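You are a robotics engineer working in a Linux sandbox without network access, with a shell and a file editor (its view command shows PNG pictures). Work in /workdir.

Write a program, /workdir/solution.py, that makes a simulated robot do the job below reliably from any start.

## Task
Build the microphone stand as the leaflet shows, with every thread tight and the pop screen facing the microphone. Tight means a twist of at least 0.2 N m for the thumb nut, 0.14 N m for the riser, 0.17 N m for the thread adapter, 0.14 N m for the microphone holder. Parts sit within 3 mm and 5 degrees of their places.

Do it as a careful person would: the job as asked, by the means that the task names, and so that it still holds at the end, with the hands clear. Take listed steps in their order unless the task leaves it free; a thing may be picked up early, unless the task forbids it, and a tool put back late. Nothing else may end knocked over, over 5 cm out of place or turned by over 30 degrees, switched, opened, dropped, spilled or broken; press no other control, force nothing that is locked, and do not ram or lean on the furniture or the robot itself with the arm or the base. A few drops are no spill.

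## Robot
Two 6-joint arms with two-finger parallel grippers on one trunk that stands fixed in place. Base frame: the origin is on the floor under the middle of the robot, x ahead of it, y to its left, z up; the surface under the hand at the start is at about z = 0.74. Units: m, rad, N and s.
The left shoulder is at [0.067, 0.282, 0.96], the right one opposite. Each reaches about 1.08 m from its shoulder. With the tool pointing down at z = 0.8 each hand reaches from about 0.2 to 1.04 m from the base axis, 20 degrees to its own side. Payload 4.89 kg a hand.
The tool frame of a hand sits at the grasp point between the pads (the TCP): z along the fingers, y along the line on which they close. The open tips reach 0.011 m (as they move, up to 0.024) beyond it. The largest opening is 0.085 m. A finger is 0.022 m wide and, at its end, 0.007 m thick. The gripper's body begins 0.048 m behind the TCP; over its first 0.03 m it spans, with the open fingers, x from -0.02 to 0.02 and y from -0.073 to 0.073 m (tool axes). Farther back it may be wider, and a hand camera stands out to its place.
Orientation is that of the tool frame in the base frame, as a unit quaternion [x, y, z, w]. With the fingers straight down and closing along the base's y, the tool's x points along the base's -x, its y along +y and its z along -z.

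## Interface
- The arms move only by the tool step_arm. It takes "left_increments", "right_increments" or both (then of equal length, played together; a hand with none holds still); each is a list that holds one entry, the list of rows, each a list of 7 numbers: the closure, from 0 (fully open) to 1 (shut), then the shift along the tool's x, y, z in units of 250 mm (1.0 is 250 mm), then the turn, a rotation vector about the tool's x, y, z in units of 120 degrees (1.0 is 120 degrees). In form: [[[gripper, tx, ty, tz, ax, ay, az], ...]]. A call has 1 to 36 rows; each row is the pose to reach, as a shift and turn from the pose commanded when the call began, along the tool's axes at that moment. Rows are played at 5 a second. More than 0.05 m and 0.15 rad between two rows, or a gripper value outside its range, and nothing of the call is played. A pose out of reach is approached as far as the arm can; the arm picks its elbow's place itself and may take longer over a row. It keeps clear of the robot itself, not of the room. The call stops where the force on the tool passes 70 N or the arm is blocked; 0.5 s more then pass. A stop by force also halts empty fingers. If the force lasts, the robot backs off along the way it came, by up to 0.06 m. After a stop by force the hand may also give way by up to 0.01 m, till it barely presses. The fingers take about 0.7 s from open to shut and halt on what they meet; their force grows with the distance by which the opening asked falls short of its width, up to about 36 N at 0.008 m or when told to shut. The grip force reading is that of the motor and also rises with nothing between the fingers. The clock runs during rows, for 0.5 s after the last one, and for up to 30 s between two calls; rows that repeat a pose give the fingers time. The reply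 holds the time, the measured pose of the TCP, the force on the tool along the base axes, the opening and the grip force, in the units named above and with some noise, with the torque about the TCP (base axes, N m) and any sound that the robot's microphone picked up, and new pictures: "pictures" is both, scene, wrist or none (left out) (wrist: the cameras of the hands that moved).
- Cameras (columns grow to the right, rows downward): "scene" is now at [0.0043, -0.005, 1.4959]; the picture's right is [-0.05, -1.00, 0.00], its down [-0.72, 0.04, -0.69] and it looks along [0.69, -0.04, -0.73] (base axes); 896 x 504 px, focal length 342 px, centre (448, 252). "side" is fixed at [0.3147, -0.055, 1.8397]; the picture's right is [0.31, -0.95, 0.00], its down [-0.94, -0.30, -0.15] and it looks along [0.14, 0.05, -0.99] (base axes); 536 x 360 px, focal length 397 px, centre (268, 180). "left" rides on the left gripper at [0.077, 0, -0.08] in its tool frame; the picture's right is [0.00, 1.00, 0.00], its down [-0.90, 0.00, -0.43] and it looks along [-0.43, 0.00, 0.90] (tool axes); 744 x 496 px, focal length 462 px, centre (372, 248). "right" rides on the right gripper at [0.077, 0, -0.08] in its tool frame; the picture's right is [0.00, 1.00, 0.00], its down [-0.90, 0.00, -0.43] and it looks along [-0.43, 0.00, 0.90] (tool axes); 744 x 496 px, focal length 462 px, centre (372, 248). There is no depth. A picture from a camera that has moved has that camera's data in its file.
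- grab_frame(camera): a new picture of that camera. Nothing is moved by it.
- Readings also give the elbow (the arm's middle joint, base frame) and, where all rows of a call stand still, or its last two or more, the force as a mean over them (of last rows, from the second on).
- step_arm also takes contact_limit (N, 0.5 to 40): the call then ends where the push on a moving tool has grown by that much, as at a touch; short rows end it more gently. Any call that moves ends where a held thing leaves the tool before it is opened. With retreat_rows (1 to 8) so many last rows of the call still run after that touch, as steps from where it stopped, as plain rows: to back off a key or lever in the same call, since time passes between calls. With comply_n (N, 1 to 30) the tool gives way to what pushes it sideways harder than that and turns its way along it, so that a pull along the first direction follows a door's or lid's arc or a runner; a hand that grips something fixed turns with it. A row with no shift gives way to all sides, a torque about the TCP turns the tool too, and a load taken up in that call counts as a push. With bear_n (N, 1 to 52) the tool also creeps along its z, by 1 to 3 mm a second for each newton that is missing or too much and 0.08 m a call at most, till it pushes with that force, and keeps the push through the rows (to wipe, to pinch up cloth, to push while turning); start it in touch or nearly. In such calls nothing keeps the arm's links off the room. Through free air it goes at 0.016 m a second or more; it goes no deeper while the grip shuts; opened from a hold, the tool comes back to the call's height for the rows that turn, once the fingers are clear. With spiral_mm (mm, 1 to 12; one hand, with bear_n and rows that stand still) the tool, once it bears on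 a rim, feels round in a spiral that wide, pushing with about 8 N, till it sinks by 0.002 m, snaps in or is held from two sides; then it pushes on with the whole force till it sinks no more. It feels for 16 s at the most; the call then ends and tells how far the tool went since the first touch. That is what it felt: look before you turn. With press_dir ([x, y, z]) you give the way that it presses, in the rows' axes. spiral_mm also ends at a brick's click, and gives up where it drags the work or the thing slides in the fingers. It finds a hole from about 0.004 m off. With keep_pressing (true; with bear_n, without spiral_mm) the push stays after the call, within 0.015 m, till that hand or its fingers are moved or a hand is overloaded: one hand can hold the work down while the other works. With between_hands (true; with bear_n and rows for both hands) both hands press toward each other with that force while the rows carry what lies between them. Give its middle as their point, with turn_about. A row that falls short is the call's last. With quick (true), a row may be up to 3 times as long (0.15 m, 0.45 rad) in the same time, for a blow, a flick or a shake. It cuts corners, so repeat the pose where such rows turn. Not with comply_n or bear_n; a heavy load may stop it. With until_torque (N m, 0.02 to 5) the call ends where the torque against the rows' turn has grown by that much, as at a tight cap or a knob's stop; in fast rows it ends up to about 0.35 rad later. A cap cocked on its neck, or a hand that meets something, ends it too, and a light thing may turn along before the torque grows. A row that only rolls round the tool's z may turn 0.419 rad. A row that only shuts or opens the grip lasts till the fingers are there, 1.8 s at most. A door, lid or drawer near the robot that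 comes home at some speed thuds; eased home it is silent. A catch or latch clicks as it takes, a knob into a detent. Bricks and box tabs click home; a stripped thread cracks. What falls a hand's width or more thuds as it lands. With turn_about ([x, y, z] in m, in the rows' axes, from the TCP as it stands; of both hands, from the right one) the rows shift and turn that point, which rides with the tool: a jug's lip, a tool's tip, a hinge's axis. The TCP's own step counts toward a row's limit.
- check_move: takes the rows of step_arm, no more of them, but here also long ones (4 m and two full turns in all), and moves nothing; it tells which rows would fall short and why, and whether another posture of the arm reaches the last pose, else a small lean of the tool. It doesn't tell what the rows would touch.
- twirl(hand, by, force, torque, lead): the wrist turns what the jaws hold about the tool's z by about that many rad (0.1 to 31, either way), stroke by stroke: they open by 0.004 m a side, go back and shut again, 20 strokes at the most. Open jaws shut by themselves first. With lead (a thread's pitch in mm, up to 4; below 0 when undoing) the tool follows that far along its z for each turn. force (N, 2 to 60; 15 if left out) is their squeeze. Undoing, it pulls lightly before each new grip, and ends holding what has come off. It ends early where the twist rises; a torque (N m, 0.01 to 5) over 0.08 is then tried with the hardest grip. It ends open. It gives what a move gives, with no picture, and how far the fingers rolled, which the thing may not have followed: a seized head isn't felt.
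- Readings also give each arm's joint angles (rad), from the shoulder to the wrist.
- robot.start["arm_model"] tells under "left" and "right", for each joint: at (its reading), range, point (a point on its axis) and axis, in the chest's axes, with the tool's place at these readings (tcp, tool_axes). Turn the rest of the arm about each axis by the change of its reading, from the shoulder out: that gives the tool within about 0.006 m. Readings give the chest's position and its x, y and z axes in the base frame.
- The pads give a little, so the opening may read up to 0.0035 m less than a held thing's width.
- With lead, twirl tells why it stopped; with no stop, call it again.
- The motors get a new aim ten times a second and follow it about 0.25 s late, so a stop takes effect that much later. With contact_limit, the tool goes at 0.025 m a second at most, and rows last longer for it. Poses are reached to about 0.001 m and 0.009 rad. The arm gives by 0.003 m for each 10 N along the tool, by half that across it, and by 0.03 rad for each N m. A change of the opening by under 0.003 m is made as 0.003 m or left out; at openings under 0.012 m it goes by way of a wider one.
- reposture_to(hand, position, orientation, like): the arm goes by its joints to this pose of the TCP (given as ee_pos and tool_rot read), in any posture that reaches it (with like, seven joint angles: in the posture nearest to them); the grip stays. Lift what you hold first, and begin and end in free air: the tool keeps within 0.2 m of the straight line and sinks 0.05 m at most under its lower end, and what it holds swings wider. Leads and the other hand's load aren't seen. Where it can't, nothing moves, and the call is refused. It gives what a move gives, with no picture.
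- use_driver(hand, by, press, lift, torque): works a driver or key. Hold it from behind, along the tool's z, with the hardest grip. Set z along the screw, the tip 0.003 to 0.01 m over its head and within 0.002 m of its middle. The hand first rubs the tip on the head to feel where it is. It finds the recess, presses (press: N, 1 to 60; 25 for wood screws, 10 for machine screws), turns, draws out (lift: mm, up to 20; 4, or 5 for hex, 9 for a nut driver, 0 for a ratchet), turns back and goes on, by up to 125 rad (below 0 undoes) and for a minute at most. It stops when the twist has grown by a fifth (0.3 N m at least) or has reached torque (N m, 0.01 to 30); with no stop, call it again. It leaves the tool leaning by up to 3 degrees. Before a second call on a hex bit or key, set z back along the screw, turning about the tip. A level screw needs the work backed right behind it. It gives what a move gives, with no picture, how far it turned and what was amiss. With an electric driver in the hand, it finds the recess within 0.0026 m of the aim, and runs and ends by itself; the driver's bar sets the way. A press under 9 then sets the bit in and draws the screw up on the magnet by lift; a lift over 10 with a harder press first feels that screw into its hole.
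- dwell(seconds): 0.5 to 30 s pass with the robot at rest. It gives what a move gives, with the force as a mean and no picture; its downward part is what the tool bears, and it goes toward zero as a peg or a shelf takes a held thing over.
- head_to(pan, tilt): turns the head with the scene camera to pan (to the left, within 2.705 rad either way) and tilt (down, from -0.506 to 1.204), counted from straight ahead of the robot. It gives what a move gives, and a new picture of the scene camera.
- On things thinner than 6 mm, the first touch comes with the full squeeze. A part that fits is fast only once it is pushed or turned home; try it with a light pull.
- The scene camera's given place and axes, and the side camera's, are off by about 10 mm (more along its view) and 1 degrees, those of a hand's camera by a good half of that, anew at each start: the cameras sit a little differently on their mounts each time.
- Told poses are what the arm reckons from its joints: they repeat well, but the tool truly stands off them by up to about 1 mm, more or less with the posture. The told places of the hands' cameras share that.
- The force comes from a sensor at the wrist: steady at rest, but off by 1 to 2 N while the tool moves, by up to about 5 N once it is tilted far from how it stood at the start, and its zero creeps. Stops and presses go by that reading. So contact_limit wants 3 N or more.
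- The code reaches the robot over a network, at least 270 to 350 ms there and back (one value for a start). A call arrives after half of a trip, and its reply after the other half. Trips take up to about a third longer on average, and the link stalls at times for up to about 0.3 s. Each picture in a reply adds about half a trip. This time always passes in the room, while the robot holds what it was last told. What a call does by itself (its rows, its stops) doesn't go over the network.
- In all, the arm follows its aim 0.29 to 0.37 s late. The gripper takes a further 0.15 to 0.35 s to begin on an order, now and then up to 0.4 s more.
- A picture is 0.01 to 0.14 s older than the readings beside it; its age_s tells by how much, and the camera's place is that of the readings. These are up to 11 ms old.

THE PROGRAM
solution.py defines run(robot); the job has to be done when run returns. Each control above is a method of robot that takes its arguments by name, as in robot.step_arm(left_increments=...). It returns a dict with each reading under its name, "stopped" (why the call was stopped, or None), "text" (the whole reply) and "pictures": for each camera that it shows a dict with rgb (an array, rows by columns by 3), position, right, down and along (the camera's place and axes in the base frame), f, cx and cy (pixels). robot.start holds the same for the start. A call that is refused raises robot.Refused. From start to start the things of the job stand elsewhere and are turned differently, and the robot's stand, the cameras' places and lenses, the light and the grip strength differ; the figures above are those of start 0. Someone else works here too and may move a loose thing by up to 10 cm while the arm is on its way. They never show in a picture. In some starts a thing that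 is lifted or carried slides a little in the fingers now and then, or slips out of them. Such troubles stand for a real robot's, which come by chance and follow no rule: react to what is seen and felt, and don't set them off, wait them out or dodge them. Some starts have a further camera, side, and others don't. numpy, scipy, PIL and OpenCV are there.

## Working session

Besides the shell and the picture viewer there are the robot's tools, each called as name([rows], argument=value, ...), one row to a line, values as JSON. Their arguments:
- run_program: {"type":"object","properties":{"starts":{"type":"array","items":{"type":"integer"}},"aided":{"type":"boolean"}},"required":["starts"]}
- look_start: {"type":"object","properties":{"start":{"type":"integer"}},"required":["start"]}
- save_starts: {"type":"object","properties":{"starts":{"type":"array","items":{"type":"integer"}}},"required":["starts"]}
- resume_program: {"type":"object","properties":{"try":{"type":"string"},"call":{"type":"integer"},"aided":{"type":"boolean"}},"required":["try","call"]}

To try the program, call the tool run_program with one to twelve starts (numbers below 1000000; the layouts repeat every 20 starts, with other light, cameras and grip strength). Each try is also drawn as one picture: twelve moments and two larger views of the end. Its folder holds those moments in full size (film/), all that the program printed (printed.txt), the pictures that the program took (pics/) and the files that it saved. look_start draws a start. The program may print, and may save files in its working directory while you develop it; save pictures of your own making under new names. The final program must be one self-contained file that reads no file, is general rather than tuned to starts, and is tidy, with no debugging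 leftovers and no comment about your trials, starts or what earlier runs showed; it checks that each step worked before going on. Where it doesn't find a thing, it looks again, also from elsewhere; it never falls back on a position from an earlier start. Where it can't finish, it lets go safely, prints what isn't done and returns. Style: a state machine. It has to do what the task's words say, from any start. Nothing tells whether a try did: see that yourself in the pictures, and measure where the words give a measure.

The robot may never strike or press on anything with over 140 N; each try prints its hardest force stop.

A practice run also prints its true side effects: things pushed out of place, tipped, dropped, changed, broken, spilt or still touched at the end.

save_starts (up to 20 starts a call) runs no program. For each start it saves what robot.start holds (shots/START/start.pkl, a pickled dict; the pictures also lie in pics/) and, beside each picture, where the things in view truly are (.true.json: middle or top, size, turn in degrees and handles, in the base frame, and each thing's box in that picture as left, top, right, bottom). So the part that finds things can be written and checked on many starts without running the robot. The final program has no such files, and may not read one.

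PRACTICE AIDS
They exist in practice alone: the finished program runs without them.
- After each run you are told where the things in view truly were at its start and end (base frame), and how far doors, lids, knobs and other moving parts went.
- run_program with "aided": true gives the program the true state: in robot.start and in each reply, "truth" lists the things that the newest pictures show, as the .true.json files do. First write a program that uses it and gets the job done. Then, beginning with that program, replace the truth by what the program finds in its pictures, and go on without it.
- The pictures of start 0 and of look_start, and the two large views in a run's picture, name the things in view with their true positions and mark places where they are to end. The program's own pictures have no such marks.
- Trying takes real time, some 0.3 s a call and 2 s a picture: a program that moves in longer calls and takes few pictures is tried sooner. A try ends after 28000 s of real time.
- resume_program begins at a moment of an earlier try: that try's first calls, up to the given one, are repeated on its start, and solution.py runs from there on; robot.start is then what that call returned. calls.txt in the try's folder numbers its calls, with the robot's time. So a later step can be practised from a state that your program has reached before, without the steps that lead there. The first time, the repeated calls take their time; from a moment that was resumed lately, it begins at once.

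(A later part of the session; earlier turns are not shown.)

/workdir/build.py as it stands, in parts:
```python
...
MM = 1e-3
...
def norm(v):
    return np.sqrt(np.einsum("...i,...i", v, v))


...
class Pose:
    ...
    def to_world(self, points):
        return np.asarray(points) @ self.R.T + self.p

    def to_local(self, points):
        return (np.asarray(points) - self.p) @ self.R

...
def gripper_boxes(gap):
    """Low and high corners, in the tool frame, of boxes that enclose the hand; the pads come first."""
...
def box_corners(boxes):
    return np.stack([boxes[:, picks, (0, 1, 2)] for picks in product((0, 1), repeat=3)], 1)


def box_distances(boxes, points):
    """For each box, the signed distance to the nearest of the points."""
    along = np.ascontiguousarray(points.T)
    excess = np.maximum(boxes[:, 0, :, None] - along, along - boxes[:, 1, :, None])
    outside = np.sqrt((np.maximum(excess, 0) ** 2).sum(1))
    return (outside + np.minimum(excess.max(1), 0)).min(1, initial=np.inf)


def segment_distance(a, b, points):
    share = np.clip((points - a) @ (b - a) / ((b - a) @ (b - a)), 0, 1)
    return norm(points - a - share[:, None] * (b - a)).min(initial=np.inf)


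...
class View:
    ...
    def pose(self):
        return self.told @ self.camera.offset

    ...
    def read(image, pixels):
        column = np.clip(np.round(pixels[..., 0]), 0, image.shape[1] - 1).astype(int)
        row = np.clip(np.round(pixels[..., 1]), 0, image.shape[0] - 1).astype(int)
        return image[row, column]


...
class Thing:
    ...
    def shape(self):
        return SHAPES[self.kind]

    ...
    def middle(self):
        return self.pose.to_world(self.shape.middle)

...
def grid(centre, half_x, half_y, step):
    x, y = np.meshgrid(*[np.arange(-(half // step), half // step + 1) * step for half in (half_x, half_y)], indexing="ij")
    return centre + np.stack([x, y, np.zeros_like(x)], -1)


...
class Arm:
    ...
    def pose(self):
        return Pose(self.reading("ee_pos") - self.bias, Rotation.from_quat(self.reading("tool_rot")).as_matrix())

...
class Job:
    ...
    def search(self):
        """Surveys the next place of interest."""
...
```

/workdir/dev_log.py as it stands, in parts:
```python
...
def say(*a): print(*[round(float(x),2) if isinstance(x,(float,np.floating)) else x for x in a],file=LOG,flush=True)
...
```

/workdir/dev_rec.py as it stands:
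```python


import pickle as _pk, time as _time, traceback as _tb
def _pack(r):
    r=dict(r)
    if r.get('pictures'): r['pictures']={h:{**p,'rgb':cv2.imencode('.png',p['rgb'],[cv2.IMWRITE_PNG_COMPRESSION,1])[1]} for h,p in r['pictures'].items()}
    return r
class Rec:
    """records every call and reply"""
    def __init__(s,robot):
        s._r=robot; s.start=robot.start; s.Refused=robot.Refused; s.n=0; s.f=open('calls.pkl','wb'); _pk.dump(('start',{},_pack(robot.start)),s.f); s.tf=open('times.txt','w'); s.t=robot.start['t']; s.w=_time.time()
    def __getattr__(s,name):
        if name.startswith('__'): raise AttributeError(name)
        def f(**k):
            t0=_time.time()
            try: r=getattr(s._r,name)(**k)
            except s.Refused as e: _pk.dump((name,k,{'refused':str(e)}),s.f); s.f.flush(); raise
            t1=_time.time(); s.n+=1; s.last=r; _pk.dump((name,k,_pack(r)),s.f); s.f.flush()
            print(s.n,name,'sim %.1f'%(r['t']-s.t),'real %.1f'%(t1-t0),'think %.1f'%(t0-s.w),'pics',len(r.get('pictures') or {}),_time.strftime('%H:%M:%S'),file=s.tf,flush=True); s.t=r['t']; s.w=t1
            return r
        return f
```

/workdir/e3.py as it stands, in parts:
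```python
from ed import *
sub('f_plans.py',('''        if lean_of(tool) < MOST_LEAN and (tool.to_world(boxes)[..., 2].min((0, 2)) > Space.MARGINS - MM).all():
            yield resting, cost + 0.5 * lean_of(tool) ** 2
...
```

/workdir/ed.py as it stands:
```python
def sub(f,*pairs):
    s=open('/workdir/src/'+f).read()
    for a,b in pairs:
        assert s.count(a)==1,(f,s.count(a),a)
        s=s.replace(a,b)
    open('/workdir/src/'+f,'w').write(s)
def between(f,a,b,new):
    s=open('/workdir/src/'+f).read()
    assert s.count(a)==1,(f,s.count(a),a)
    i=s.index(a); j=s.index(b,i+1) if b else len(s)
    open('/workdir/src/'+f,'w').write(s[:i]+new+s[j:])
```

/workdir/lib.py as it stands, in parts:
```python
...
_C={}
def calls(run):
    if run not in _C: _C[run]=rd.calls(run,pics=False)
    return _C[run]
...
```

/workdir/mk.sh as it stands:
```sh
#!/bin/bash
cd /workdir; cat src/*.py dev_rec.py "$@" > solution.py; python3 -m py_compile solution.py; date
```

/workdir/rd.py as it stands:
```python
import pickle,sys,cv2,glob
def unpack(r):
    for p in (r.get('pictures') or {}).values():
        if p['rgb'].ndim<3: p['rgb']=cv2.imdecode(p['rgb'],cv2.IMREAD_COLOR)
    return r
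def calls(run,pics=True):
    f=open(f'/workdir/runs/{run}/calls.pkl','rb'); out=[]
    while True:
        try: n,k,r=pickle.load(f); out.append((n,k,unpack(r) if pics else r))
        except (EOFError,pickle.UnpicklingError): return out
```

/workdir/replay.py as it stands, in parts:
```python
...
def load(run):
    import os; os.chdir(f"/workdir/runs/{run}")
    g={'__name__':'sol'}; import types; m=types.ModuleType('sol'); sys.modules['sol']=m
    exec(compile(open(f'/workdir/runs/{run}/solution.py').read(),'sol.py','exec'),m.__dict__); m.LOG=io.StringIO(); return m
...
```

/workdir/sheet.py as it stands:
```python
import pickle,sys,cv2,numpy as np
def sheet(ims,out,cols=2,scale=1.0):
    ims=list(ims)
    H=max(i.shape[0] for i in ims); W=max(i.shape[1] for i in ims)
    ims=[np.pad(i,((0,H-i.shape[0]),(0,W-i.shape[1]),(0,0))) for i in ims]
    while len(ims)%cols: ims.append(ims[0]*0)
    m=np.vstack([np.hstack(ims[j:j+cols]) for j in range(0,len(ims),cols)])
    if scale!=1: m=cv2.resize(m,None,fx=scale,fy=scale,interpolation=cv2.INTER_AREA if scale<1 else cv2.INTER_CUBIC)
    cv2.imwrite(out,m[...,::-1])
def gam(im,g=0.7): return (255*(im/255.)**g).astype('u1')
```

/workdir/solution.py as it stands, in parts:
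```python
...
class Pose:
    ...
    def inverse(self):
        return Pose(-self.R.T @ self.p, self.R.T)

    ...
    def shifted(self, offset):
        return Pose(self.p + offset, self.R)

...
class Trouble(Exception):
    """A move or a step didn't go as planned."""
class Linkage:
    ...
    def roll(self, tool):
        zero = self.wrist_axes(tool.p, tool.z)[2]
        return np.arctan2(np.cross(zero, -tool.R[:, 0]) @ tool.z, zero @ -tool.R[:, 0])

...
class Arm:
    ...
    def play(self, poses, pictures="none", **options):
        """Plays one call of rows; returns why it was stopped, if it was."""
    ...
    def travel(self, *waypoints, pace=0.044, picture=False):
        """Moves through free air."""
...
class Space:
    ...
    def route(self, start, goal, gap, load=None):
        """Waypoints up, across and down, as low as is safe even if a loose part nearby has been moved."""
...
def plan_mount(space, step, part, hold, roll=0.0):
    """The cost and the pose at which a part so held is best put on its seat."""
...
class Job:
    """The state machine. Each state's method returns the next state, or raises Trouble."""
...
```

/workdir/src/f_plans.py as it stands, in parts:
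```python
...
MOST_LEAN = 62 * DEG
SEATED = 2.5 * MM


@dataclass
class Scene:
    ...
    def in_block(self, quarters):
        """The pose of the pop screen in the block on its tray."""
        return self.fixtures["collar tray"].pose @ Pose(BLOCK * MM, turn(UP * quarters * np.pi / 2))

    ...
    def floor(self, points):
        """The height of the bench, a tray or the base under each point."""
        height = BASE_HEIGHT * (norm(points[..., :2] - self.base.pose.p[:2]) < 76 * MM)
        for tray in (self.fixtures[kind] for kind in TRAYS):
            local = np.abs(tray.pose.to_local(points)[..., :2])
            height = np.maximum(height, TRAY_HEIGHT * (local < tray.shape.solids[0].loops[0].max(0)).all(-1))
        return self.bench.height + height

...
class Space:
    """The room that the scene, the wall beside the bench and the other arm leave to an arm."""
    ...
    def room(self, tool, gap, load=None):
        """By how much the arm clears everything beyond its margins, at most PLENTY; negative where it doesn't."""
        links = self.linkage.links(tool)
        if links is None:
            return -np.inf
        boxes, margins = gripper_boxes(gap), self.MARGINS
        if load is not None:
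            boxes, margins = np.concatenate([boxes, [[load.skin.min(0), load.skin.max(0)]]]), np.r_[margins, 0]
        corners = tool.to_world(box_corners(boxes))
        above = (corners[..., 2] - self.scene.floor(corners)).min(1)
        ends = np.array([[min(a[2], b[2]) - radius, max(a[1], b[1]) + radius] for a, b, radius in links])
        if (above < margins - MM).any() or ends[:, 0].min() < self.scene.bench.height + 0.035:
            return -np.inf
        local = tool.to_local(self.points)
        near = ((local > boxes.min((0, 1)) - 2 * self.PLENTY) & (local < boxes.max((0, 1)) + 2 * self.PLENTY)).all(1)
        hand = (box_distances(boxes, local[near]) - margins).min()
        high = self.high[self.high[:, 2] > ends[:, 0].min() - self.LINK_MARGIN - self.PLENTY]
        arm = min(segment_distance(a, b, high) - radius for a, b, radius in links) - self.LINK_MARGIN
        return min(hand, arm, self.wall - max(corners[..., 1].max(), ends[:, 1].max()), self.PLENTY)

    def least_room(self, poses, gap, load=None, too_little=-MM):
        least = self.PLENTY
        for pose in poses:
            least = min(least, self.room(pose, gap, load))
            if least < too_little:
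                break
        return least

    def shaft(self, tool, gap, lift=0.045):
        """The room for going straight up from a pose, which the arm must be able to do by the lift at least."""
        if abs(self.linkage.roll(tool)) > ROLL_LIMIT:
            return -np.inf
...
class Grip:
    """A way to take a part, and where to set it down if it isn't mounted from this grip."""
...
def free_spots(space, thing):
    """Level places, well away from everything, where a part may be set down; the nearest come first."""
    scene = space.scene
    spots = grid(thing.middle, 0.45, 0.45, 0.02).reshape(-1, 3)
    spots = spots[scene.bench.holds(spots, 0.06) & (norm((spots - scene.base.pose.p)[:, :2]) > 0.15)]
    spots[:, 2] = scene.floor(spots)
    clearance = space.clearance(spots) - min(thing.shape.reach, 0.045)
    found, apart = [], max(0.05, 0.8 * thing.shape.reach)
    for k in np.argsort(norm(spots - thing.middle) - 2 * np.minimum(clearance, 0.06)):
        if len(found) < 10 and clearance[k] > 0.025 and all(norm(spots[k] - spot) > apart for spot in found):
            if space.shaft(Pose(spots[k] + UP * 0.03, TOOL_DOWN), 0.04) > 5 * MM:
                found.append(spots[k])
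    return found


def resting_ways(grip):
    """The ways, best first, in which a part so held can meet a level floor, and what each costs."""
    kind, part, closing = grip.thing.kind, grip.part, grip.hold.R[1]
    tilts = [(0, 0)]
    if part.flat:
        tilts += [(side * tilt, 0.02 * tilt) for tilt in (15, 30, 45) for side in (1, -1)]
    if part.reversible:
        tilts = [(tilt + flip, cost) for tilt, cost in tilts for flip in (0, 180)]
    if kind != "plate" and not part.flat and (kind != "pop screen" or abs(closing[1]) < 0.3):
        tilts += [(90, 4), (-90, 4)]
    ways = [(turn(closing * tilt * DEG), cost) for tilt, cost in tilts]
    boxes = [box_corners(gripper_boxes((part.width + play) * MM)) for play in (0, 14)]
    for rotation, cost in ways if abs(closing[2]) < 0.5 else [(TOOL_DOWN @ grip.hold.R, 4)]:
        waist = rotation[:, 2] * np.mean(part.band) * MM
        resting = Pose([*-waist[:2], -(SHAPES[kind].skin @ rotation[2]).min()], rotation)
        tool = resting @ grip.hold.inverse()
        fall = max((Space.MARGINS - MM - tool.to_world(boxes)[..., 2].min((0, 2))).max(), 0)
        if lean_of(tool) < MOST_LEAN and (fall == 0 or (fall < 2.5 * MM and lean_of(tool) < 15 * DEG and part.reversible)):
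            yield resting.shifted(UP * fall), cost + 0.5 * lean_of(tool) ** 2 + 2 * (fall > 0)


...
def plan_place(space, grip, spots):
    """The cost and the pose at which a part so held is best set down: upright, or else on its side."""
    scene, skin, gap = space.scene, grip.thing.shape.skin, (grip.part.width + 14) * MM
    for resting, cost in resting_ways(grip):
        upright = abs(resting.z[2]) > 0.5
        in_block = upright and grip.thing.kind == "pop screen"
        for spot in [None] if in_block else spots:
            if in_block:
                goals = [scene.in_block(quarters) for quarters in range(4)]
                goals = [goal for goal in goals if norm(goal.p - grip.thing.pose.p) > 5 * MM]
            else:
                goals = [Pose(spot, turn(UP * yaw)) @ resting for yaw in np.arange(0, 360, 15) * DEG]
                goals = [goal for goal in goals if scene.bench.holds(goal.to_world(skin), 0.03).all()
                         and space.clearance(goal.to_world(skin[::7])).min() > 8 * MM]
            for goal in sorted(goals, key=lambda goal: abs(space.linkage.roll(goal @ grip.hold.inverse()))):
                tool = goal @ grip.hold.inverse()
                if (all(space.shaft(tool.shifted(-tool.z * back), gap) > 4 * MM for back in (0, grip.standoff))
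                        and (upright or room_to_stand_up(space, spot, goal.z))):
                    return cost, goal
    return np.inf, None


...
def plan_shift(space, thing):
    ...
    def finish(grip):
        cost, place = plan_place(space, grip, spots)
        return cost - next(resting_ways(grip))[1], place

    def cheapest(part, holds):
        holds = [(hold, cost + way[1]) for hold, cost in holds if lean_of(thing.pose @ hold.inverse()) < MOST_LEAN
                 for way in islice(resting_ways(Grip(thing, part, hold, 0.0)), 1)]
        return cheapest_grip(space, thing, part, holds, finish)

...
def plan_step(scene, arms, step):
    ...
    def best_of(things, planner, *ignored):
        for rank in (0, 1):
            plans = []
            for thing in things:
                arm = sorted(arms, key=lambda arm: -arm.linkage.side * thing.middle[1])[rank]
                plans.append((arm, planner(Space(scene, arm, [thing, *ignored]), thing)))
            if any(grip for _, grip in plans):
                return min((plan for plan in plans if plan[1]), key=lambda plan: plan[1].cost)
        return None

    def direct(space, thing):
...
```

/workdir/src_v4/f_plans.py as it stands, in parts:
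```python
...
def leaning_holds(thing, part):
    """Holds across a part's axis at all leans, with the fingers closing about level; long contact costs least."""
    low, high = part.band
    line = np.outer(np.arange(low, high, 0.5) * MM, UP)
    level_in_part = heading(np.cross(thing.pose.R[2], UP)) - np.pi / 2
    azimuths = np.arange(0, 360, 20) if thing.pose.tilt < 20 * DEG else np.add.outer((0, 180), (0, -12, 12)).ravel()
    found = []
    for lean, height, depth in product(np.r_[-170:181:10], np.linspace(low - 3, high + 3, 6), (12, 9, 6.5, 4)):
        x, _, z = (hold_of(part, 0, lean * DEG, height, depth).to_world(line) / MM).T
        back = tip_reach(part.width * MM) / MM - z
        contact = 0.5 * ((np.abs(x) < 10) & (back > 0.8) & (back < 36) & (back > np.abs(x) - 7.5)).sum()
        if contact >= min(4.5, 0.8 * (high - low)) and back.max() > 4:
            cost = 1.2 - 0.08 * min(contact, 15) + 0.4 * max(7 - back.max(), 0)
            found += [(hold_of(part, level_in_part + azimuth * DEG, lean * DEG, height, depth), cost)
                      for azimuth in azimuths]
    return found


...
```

```bash
cd /workdir && export OMP_NUM_THREADS=1 && python3 - <<'E'
from ed import *
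between('f_plans.py',"        boxes, margins = gripper_boxes(gap), self.MARGINS","    def least_room",'''        ends = np.array([[min(a[2], b[2]) - radius, max(a[1], b[1]) + radius] for a, b, radius in links])
        if ends[:, 0].min() < self.scene.bench.height + 0.035:
            return -np.inf
        room = min(self.box_room(tool, gripper_boxes(gap), self.MARGINS), self.wall - ends[:, 1].max())
        if load is not None:
            skin = load.shape.skin
            room = min(room, self.box_room(tool @ load.pose, np.array([[skin.min(0), skin.max(0)]]), 0.0))
        if room > -np.inf:
            high = self.high[self.high[:, 2] > ends[:, 0].min() - self.LINK_MARGIN - self.PLENTY]
            room = min(room, min(segment_distance(a, b, high) - radius for a, b, radius in links) - self.LINK_MARGIN)
        return room

    def box_room(self, frame, boxes, margins):
        corners = frame.to_world(box_corners(boxes))
        if ((corners[..., 2] - self.scene.floor(corners)).min(1) < margins - MM).any():
            return -np.inf
        local = frame.to_local(self.points)
        near = ((local > boxes.min((0, 1)) - 2 * self.PLENTY) & (local < boxes.max((0, 1)) + 2 * self.PLENTY)).all(1)
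        return min((box_distances(boxes, local[near]) - margins).min(), self.wall - corners[..., 1].max(), self.PLENTY)

''')
sub('f_plans.py',("""        for rank in (0, 1):
            plans = []
            for thing in things:
                arm = sorted(arms, key=lambda arm: -arm.linkage.side * thing.middle[1])[rank]
                plans.append((arm, planner(Space(scene, arm, [thing, *ignored]), thing)))
            if any(grip for _, grip in plans):
                return min((plan for plan in plans if plan[1]), key=lambda plan: plan[1].cost)
        return None
""","""        found = []
        for rank in (0, 1):
            for thing in things:
                arm = sorted(arms, key=lambda arm: -arm.linkage.side * thing.middle[1])[rank]
                grip = planner(Space(scene, arm, [thing, *ignored]), thing)
                found += [(arm, grip)] if grip else []
            if any(grip.cost < LYING_COST for _, grip in found):
                break
        return min(found, key=lambda plan: plan[1].cost, default=None)
"""),
("SEATED = 2.5 * MM\n","SEATED = 2.5 * MM\nLYING_COST = 4  # of setting a part down on its side, which takes one more grip\n"),
("tilts += [(90, 4), (-90, 4)]","tilts += [(90, LYING_COST), (-90, LYING_COST)]"),
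("grip.hold.R, 4)]","grip.hold.R, LYING_COST)]"))
E
(IDS="0 5 11" timeout 560 python3 t25.py 1 40 pop_screen > o1.txt 2>&1 &); IDS="5 9 12 19 0 7 22" timeout 560 python3 t25.py 2 60 riser adapter holder bush nut windscreen microphone > o2.txt 2>&1;  cat o1.txt o2.txt
```

```text
1 0 44 pop screen lie any [0.88 0.03] r237 l:pop14 c5.3 l16>90 | l:pop14 c4.0 l0>90 | l:pop14 c4.0 l0>90 | l:pop14 c4.5 l16>90 | l:pop14 c4.1 l10>90 | l:pop14 c4.1 l10>90 | LOOP 205s
1 5 29 pop screen lie any [ 0.94 -0.01] r218 r:pop14 c0.5 l30 2s
1 11 32 pop screen lie any [ 0.49 -0.11] r100 l:pop6 c0.8 l40 12s
2 5 27 windscreen flip tray [ 0.6  -0.15] r108 NOPLAN 130s
2 9 33 holder lie block [ 0.77 -0.26] r279 r:win50 c0.0 l0>0 | NOPLAN 145s
2 12 49 windscreen flip base [0.79 0.05] r112 NOPLAN 5s
2 19 33 windscreen lie tray [ 0.76 -0.27] r293 NOPLAN 83s
2 0 29 riser lie tray [ 0.86 -0.26] r271 r:mic34 c0.0 l0>0 | r:ris23 c4.1 l20>90 | r:ris23 c0.7 l50>0 | r:ris23 c0.0 l0 19s
2 7 21 riser lie block [ 0.72 -0.29] r254 r:mic34 c0.0 l0>0 | r:ris23 c4.2 l20>90 | r:ris23 c0.7 l50>0 | r:ris23 c0.0 l0 19s
2 22 42 adapter lie block [ 0.7  -0.21] r197 r:pop6 c4.6 l40>90 | r:ada22 c4.4 l20>90 | r:ada22 c1.0 l40>0 | r:ada22 c0.1 l0 81s
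```

```bash
cd /workdir && export OMP_NUM_THREADS=1 && python3 - <<'E'
from ed import *
sub('f_plans.py',
("def resting_ways(grip):","def resting_ways(scene, grip):"),
("""    tilts = [(0, 0)]
""","""    tilts = [] if kind == "pop screen" and norm(grip.thing.pose.p - scene.in_block(0).p) < 5 * MM else [(0, 0)]
"""),
("in resting_ways(grip):","in resting_ways(scene, grip):"),
("                goals = [goal for goal in goals if norm(goal.p - grip.thing.pose.p) > 5 * MM]\n",""),
("next(resting_ways(grip))[1]","next(resting_ways(space.scene, grip))[1]"),
("resting_ways(Grip(thing, part, hold, 0.0))","resting_ways(space.scene, Grip(thing, part, hold, 0.0))"),
("""    spots = grid(thing.middle, 0.45, 0.45, 0.02).reshape(-1, 3)
""","""    centre = scene.fixtures["collar tray"].pose.p if thing.kind == "pop screen" else thing.middle
    spots = grid(centre, 0.45, 0.45, 0.02).reshape(-1, 3)
"""),
("np.argsort(norm(spots - thing.middle)","np.argsort(norm(spots - centre)"))
E
(IDS="0 16 28" timeout 560 python3 t25.py 1 40 pop_screen > o1.txt 2>&1 &); IDS="9 19 22" timeout 560 python3 t25.py 2 60 riser adapter holder bush nut windscreen microphone > o2.txt 2>&1; sleep 45; cat o1.txt o2.txt
```

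```text
1 0 44 pop screen lie any [0.88 0.03] r237 r:pop14 c5.8 l16>90 | r:pop14 c0.6 l40>0 | r:pop6 c0.4 l0 55s
1 16 49 pop screen lie any [ 0.96 -0.12] r261 r:pop6 c5.1 l23>90 | r:pop14 c0.5 l30 29s
2 9 33 holder lie block [ 0.77 -0.26] r279 r:pop14 c4.9 l60>90 | r:hol32 c4.0 l0>90 | r:hol32 c0.7 l50>0 | r:hol32 c0.0 l0 34s
2 19 33 windscreen lie tray [ 0.76 -0.27] r293 r:pop14 c4.8 l60>90 | r:win50 c0.6 l40>0 | r:win50 c0.0 l0 19s
2 22 42 adapter lie block [ 0.7  -0.21] r197 l:pop14 c4.6 l50>90 | r:ada22 c4.4 l20>90 | r:ada22 c1.0 l30>0 | r:ada22 c0.1 l0 45s
```

```bash
cd /workdir && export OMP_NUM_THREADS=1 && cat o1.txt | tail -1; cat > t28.py <<'E'
from lib import *
import lib,re
for run in sys.argv[1:]:
    L=open(f'runs/{run}/log.txt').read().split('\n')
    ns=[(int(re.match(r'!! #(\d+)',l)[1]),l) for l in L if 'slipped' in l]
    if not ns: continue
    cs=calls(run)
    for n,l in ns:
        r=cs[n][2]; h='left' if 'left_increments' in cs[n][1] else 'right'
        k=n
        while cs[k][2][h+'_finger_gap']<.09 and k>n-12 and not (len(cs[k][1].get(h+'_increments',[[]])[0])==3 and cs[k][2][h+'_grip_force']>3): k-=1
        print(run,l[3:],'| from grip',n-k,'calls',(np.array(r[h+'_ee_pos'])-cs[k][2][h+'_ee_pos'])*1e3,round(r['t']-cs[k][2]['t'],1),'s',(r['stopped'] or '')[:40])
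    lib._C.clear()
E
python3 t28.py $(ls runs | grep -E '^01[67]_')
```

```text
1 16 49 pop screen lie any [ 0.96 -0.12] r261 r:pop6 c5.1 l23>90 | r:pop14 c0.5 l30 29s
016_start21 #86 TROUBLE in mount: the bush has slipped out of the fingers | from grip 2 calls [ 16.  -24.7  50.2] 4.6 s stopped in row 4 (left hand): the held t
016_start29 #30 TROUBLE in mount: the bush has slipped out of the fingers | from grip 2 calls [ -75.8 -270.    67.4] 9.5 s stopped in row 28 (left hand): the held 
016_start29 #106 TROUBLE in pick: the bush has slipped out of the fingers | from grip 10 calls [  57.3 -118.3   10.1] 35.8 s stopped in row 6 (left hand): the held t
016_start32 #39 TROUBLE in mount: the bush has slipped out of the fingers | from grip 2 calls [   5.2 -205.8   67.7] 7.6 s 
016_start32 #209 TROUBLE in pick: the nut has slipped out of the fingers | from grip 1 calls [ 0.  -0.1 20.4] 1.9 s stopped in row 7 (left hand): the held t
016_start34 #170 TROUBLE in set_down: the nut has slipped out of the fingers | from grip 2 calls [ 32.  -31.8  56.6] 6.0 s stopped in row 12 (left hand): the held 
016_start34 #273 TROUBLE in pick: the nut has slipped out of the fingers | from grip 1 calls [ 0.1  0.  30. ] 2.7 s stopped in row 10 (left hand): the held 
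017_start20 #116 TROUBLE in pick: the bush has slipped out of the fingers | from grip 1 calls [-0.4  0.  16.3] 1.9 s stopped in row 6 (left hand): the held t
017_start31 #149 TROUBLE in mount: the nut has slipped out of the fingers | from grip 2 calls [  8.8 -57.8  64.6] 5.1 s stopped in row 7 (left hand): the held t
017_start36 #41 TROUBLE in mount: the bush has slipped out of the fingers | from grip 4 calls [ 37.8 -80.4  22.8] 13.1 s stopped in row 14 (left hand): the held 
017_start38 #30 TROUBLE in mount: the bush has slipped out of the fingers | from grip 2 calls [ 13.6 -91.   79.6] 5.8 s stopped in row 9 (left hand): the held t
017_start38 #93 TROUBLE in mount: the bush has slipped out of the fingers | from grip 2 calls [  39.5 -235.7   65.8] 9.3 s stopped in row 27 (left hand): the held 
017_start42 #93 TROUBLE in set_down: the bush has slipped out of the fingers | from grip 4 calls [207.2 -69.2  -0.5] 13.4 s stopped in row 10 (left hand): the force
```

```bash
cd /workdir && grep -h "slipped" runs/*/log.txt | grep TROUBLE | sed 's/.*the \(.*\) has slipped.*/\1/' | sort | uniq -c; grep -B8 -A8 "slipped" runs/017_start42/log.txt | cut -c1-260; grep -h "load \[" runs/01[67]_*/log.txt | python3 -c "
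import sys,re
for l in sys.stdin:
    v=[float(x) for x in re.search(r'load \[(.*?)\]',l)[1].split()]
    if max(map(abs,v))>2: print(l.strip()[:130])"
```

```text
     11 bush
      8 nut
      2 plate
      2 pop screen
      2 riser
      2 washer
   seated [ 0.  -0.1 -0.4] m 0.86 tone 0.87 col [ 0.2 -0.6]
#84 t366 PICK l 6:bush 
   plan bus:37@0.506,0.368/85 cost 1.7 lean 23 roll 1.5 open 36 tip 9.3 -> 0.71,0.31 tilt 0
   loose True [-0.2  0.2 -0.1] 0.41 m 0.88 of 0.85 tone 0.95
   feel False [-0.1 -0.4 -0.3] [-0.2  0.6  0.7] gap 20
#90 t388 SET_DOWN l 6:bush 
   load [-0.1 -0.   0.2] tilt [-0.  -0.  -0.1] m 0.69  at [-11.5  -0.   22.5] 
   feel False [0.2 0.7 0.9] [-0.1  0.7  2.1] gap 20
!! #93 TROUBLE in set_down: the bush has slipped out of the fingers
#93 t398 RECOVER l 6:bush try 2
#95 t403 SEARCH l 6:bush try 2
   base True  [-1.   0.4  0.7] -0.13 m 0.9
   survey 0.71,0.31 3 new  | gone  | missing {}
#101 t426 PICK l 6:bush try 3
   plan bus:S0@0.706,0.309/90 cost 0.2 lean 0 roll 0.0 open 31 tip 3.0 
   loose True [0.1 0.4 0. ] 0.0 m 0.88 of 0.9 tone 0.99
   grip 18.5 20.8 5.4 [0.9 0.2 0.7] [-0.5  0.7  1. ]
load [-0.1  0.2 -2.6] tilt [ 0.   0.  -0.3] m 0.53  at [-8.1  0.2 25.4]
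load [ 2.7  0.3 -0. ] tilt [-0.  0.  0.] m 0.62  at [  2.1   0.  235.3]
load [2.4 1.5 0. ] tilt [-0.5  0.7  0.5] m 0.7  at [  4.5   1.6 235.3]
load [ 1.7  2.2 -0. ] tilt [-0.8  0.8 -0.3] m 0.58  at [  8.    4.7 235.3]
load [ 2.9  1.1 -0. ] tilt [-0.3  0.9 -0.1] m 0.64  at [ 10.9   5.8 235.3]
load [ 2.3  0.2 -0. ] tilt [-0.   0.8 -0.1] m 0.7  at [ 13.5   5.7 235.3]
load [-2.9  0.2  2.9] tilt [ 0. -0.  0.] m 0.77  at [-2.5  0.2 30.6]
load [ 2.7 -0.1  0.3] tilt [-0.   0.  -0.4] m 0.68  at [  2.4  -0.1 235. ]
load [-0.1  0.3  2.5] tilt [-0.  0.  0.] m 0.59  at [-0.3  0.3 30.3]
load [-0.1 -0.1  2.6] tilt [ 0. -0.  0.] m 0.47  at [ 0.4 -0.1 40.7]
load [ 0.  -0.4  3.9] tilt [ 0.  0. -0.] m 0.34  at [ 0.4 -0.4 26.1]
load [-0.5 -0.3  4.7] tilt [-0.  0.  0.] m 0.33  at [-0.1 -0.7 30.8]
```

```bash
cd /workdir && cat > exp_3.py <<'E'

import os as _os
START=int(_os.getcwd().split('start')[-1]); _rng=np.random.default_rng(START)
_K=['plate','washer','nut','riser','collar','adapter','holder','microphone','windscreen']
DROP=['pop screen']+([] if START in (20,39) else [_K[START%9],_K[(START+4)%9]])
_olu=Job.line_up
def line_up(self,hover):
    arm=self.arm; k=arm.load.kind
    if k in DROP:
        DROP.remove(k); sp=Space(self.scene,arm)
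        goal=plan_mount(sp,self.step,arm.part,arm.load.pose,arm.linkage.roll(arm.aim))[1]
        way=sp.route(arm.aim,(goal@arm.load.pose.inverse()).shifted(hover),arm.gap,arm.load)
        poses=list(sp.way([arm.aim]+way)); f=_rng.uniform(.05,.95); n=int(f*len(poses))
        arm.travel(*poses[1:n+2]); say('   DROP',k,f,(arm.aim@arm.load.pose).p-self.scene.base.pose.p)
        load,arm.load=arm.load,None; o=arm.opening; arm.grip(arm.part.width*MM+12*MM); arm.play([arm.aim]*3); arm.grip(o); arm.load=load
        raise Trouble(f'forced drop of the {k}')
    return _olu(self,hover)
Job.line_up=line_up
E
sed -i 's/(arm.aim@arm.load.pose).p-self.scene.base.pose.p)/((arm.aim@arm.load.pose).p-self.scene.base.pose.p)*1e3)/' exp_3.py
./mk.sh dev_log.py dev_mom.py exp_3.py; rm -rf src_v4; cp -r src src_v4; python3 -m pyflakes solution.py 2>/dev/null | head; pgrep -f t25
```

```text
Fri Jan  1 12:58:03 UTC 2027
```

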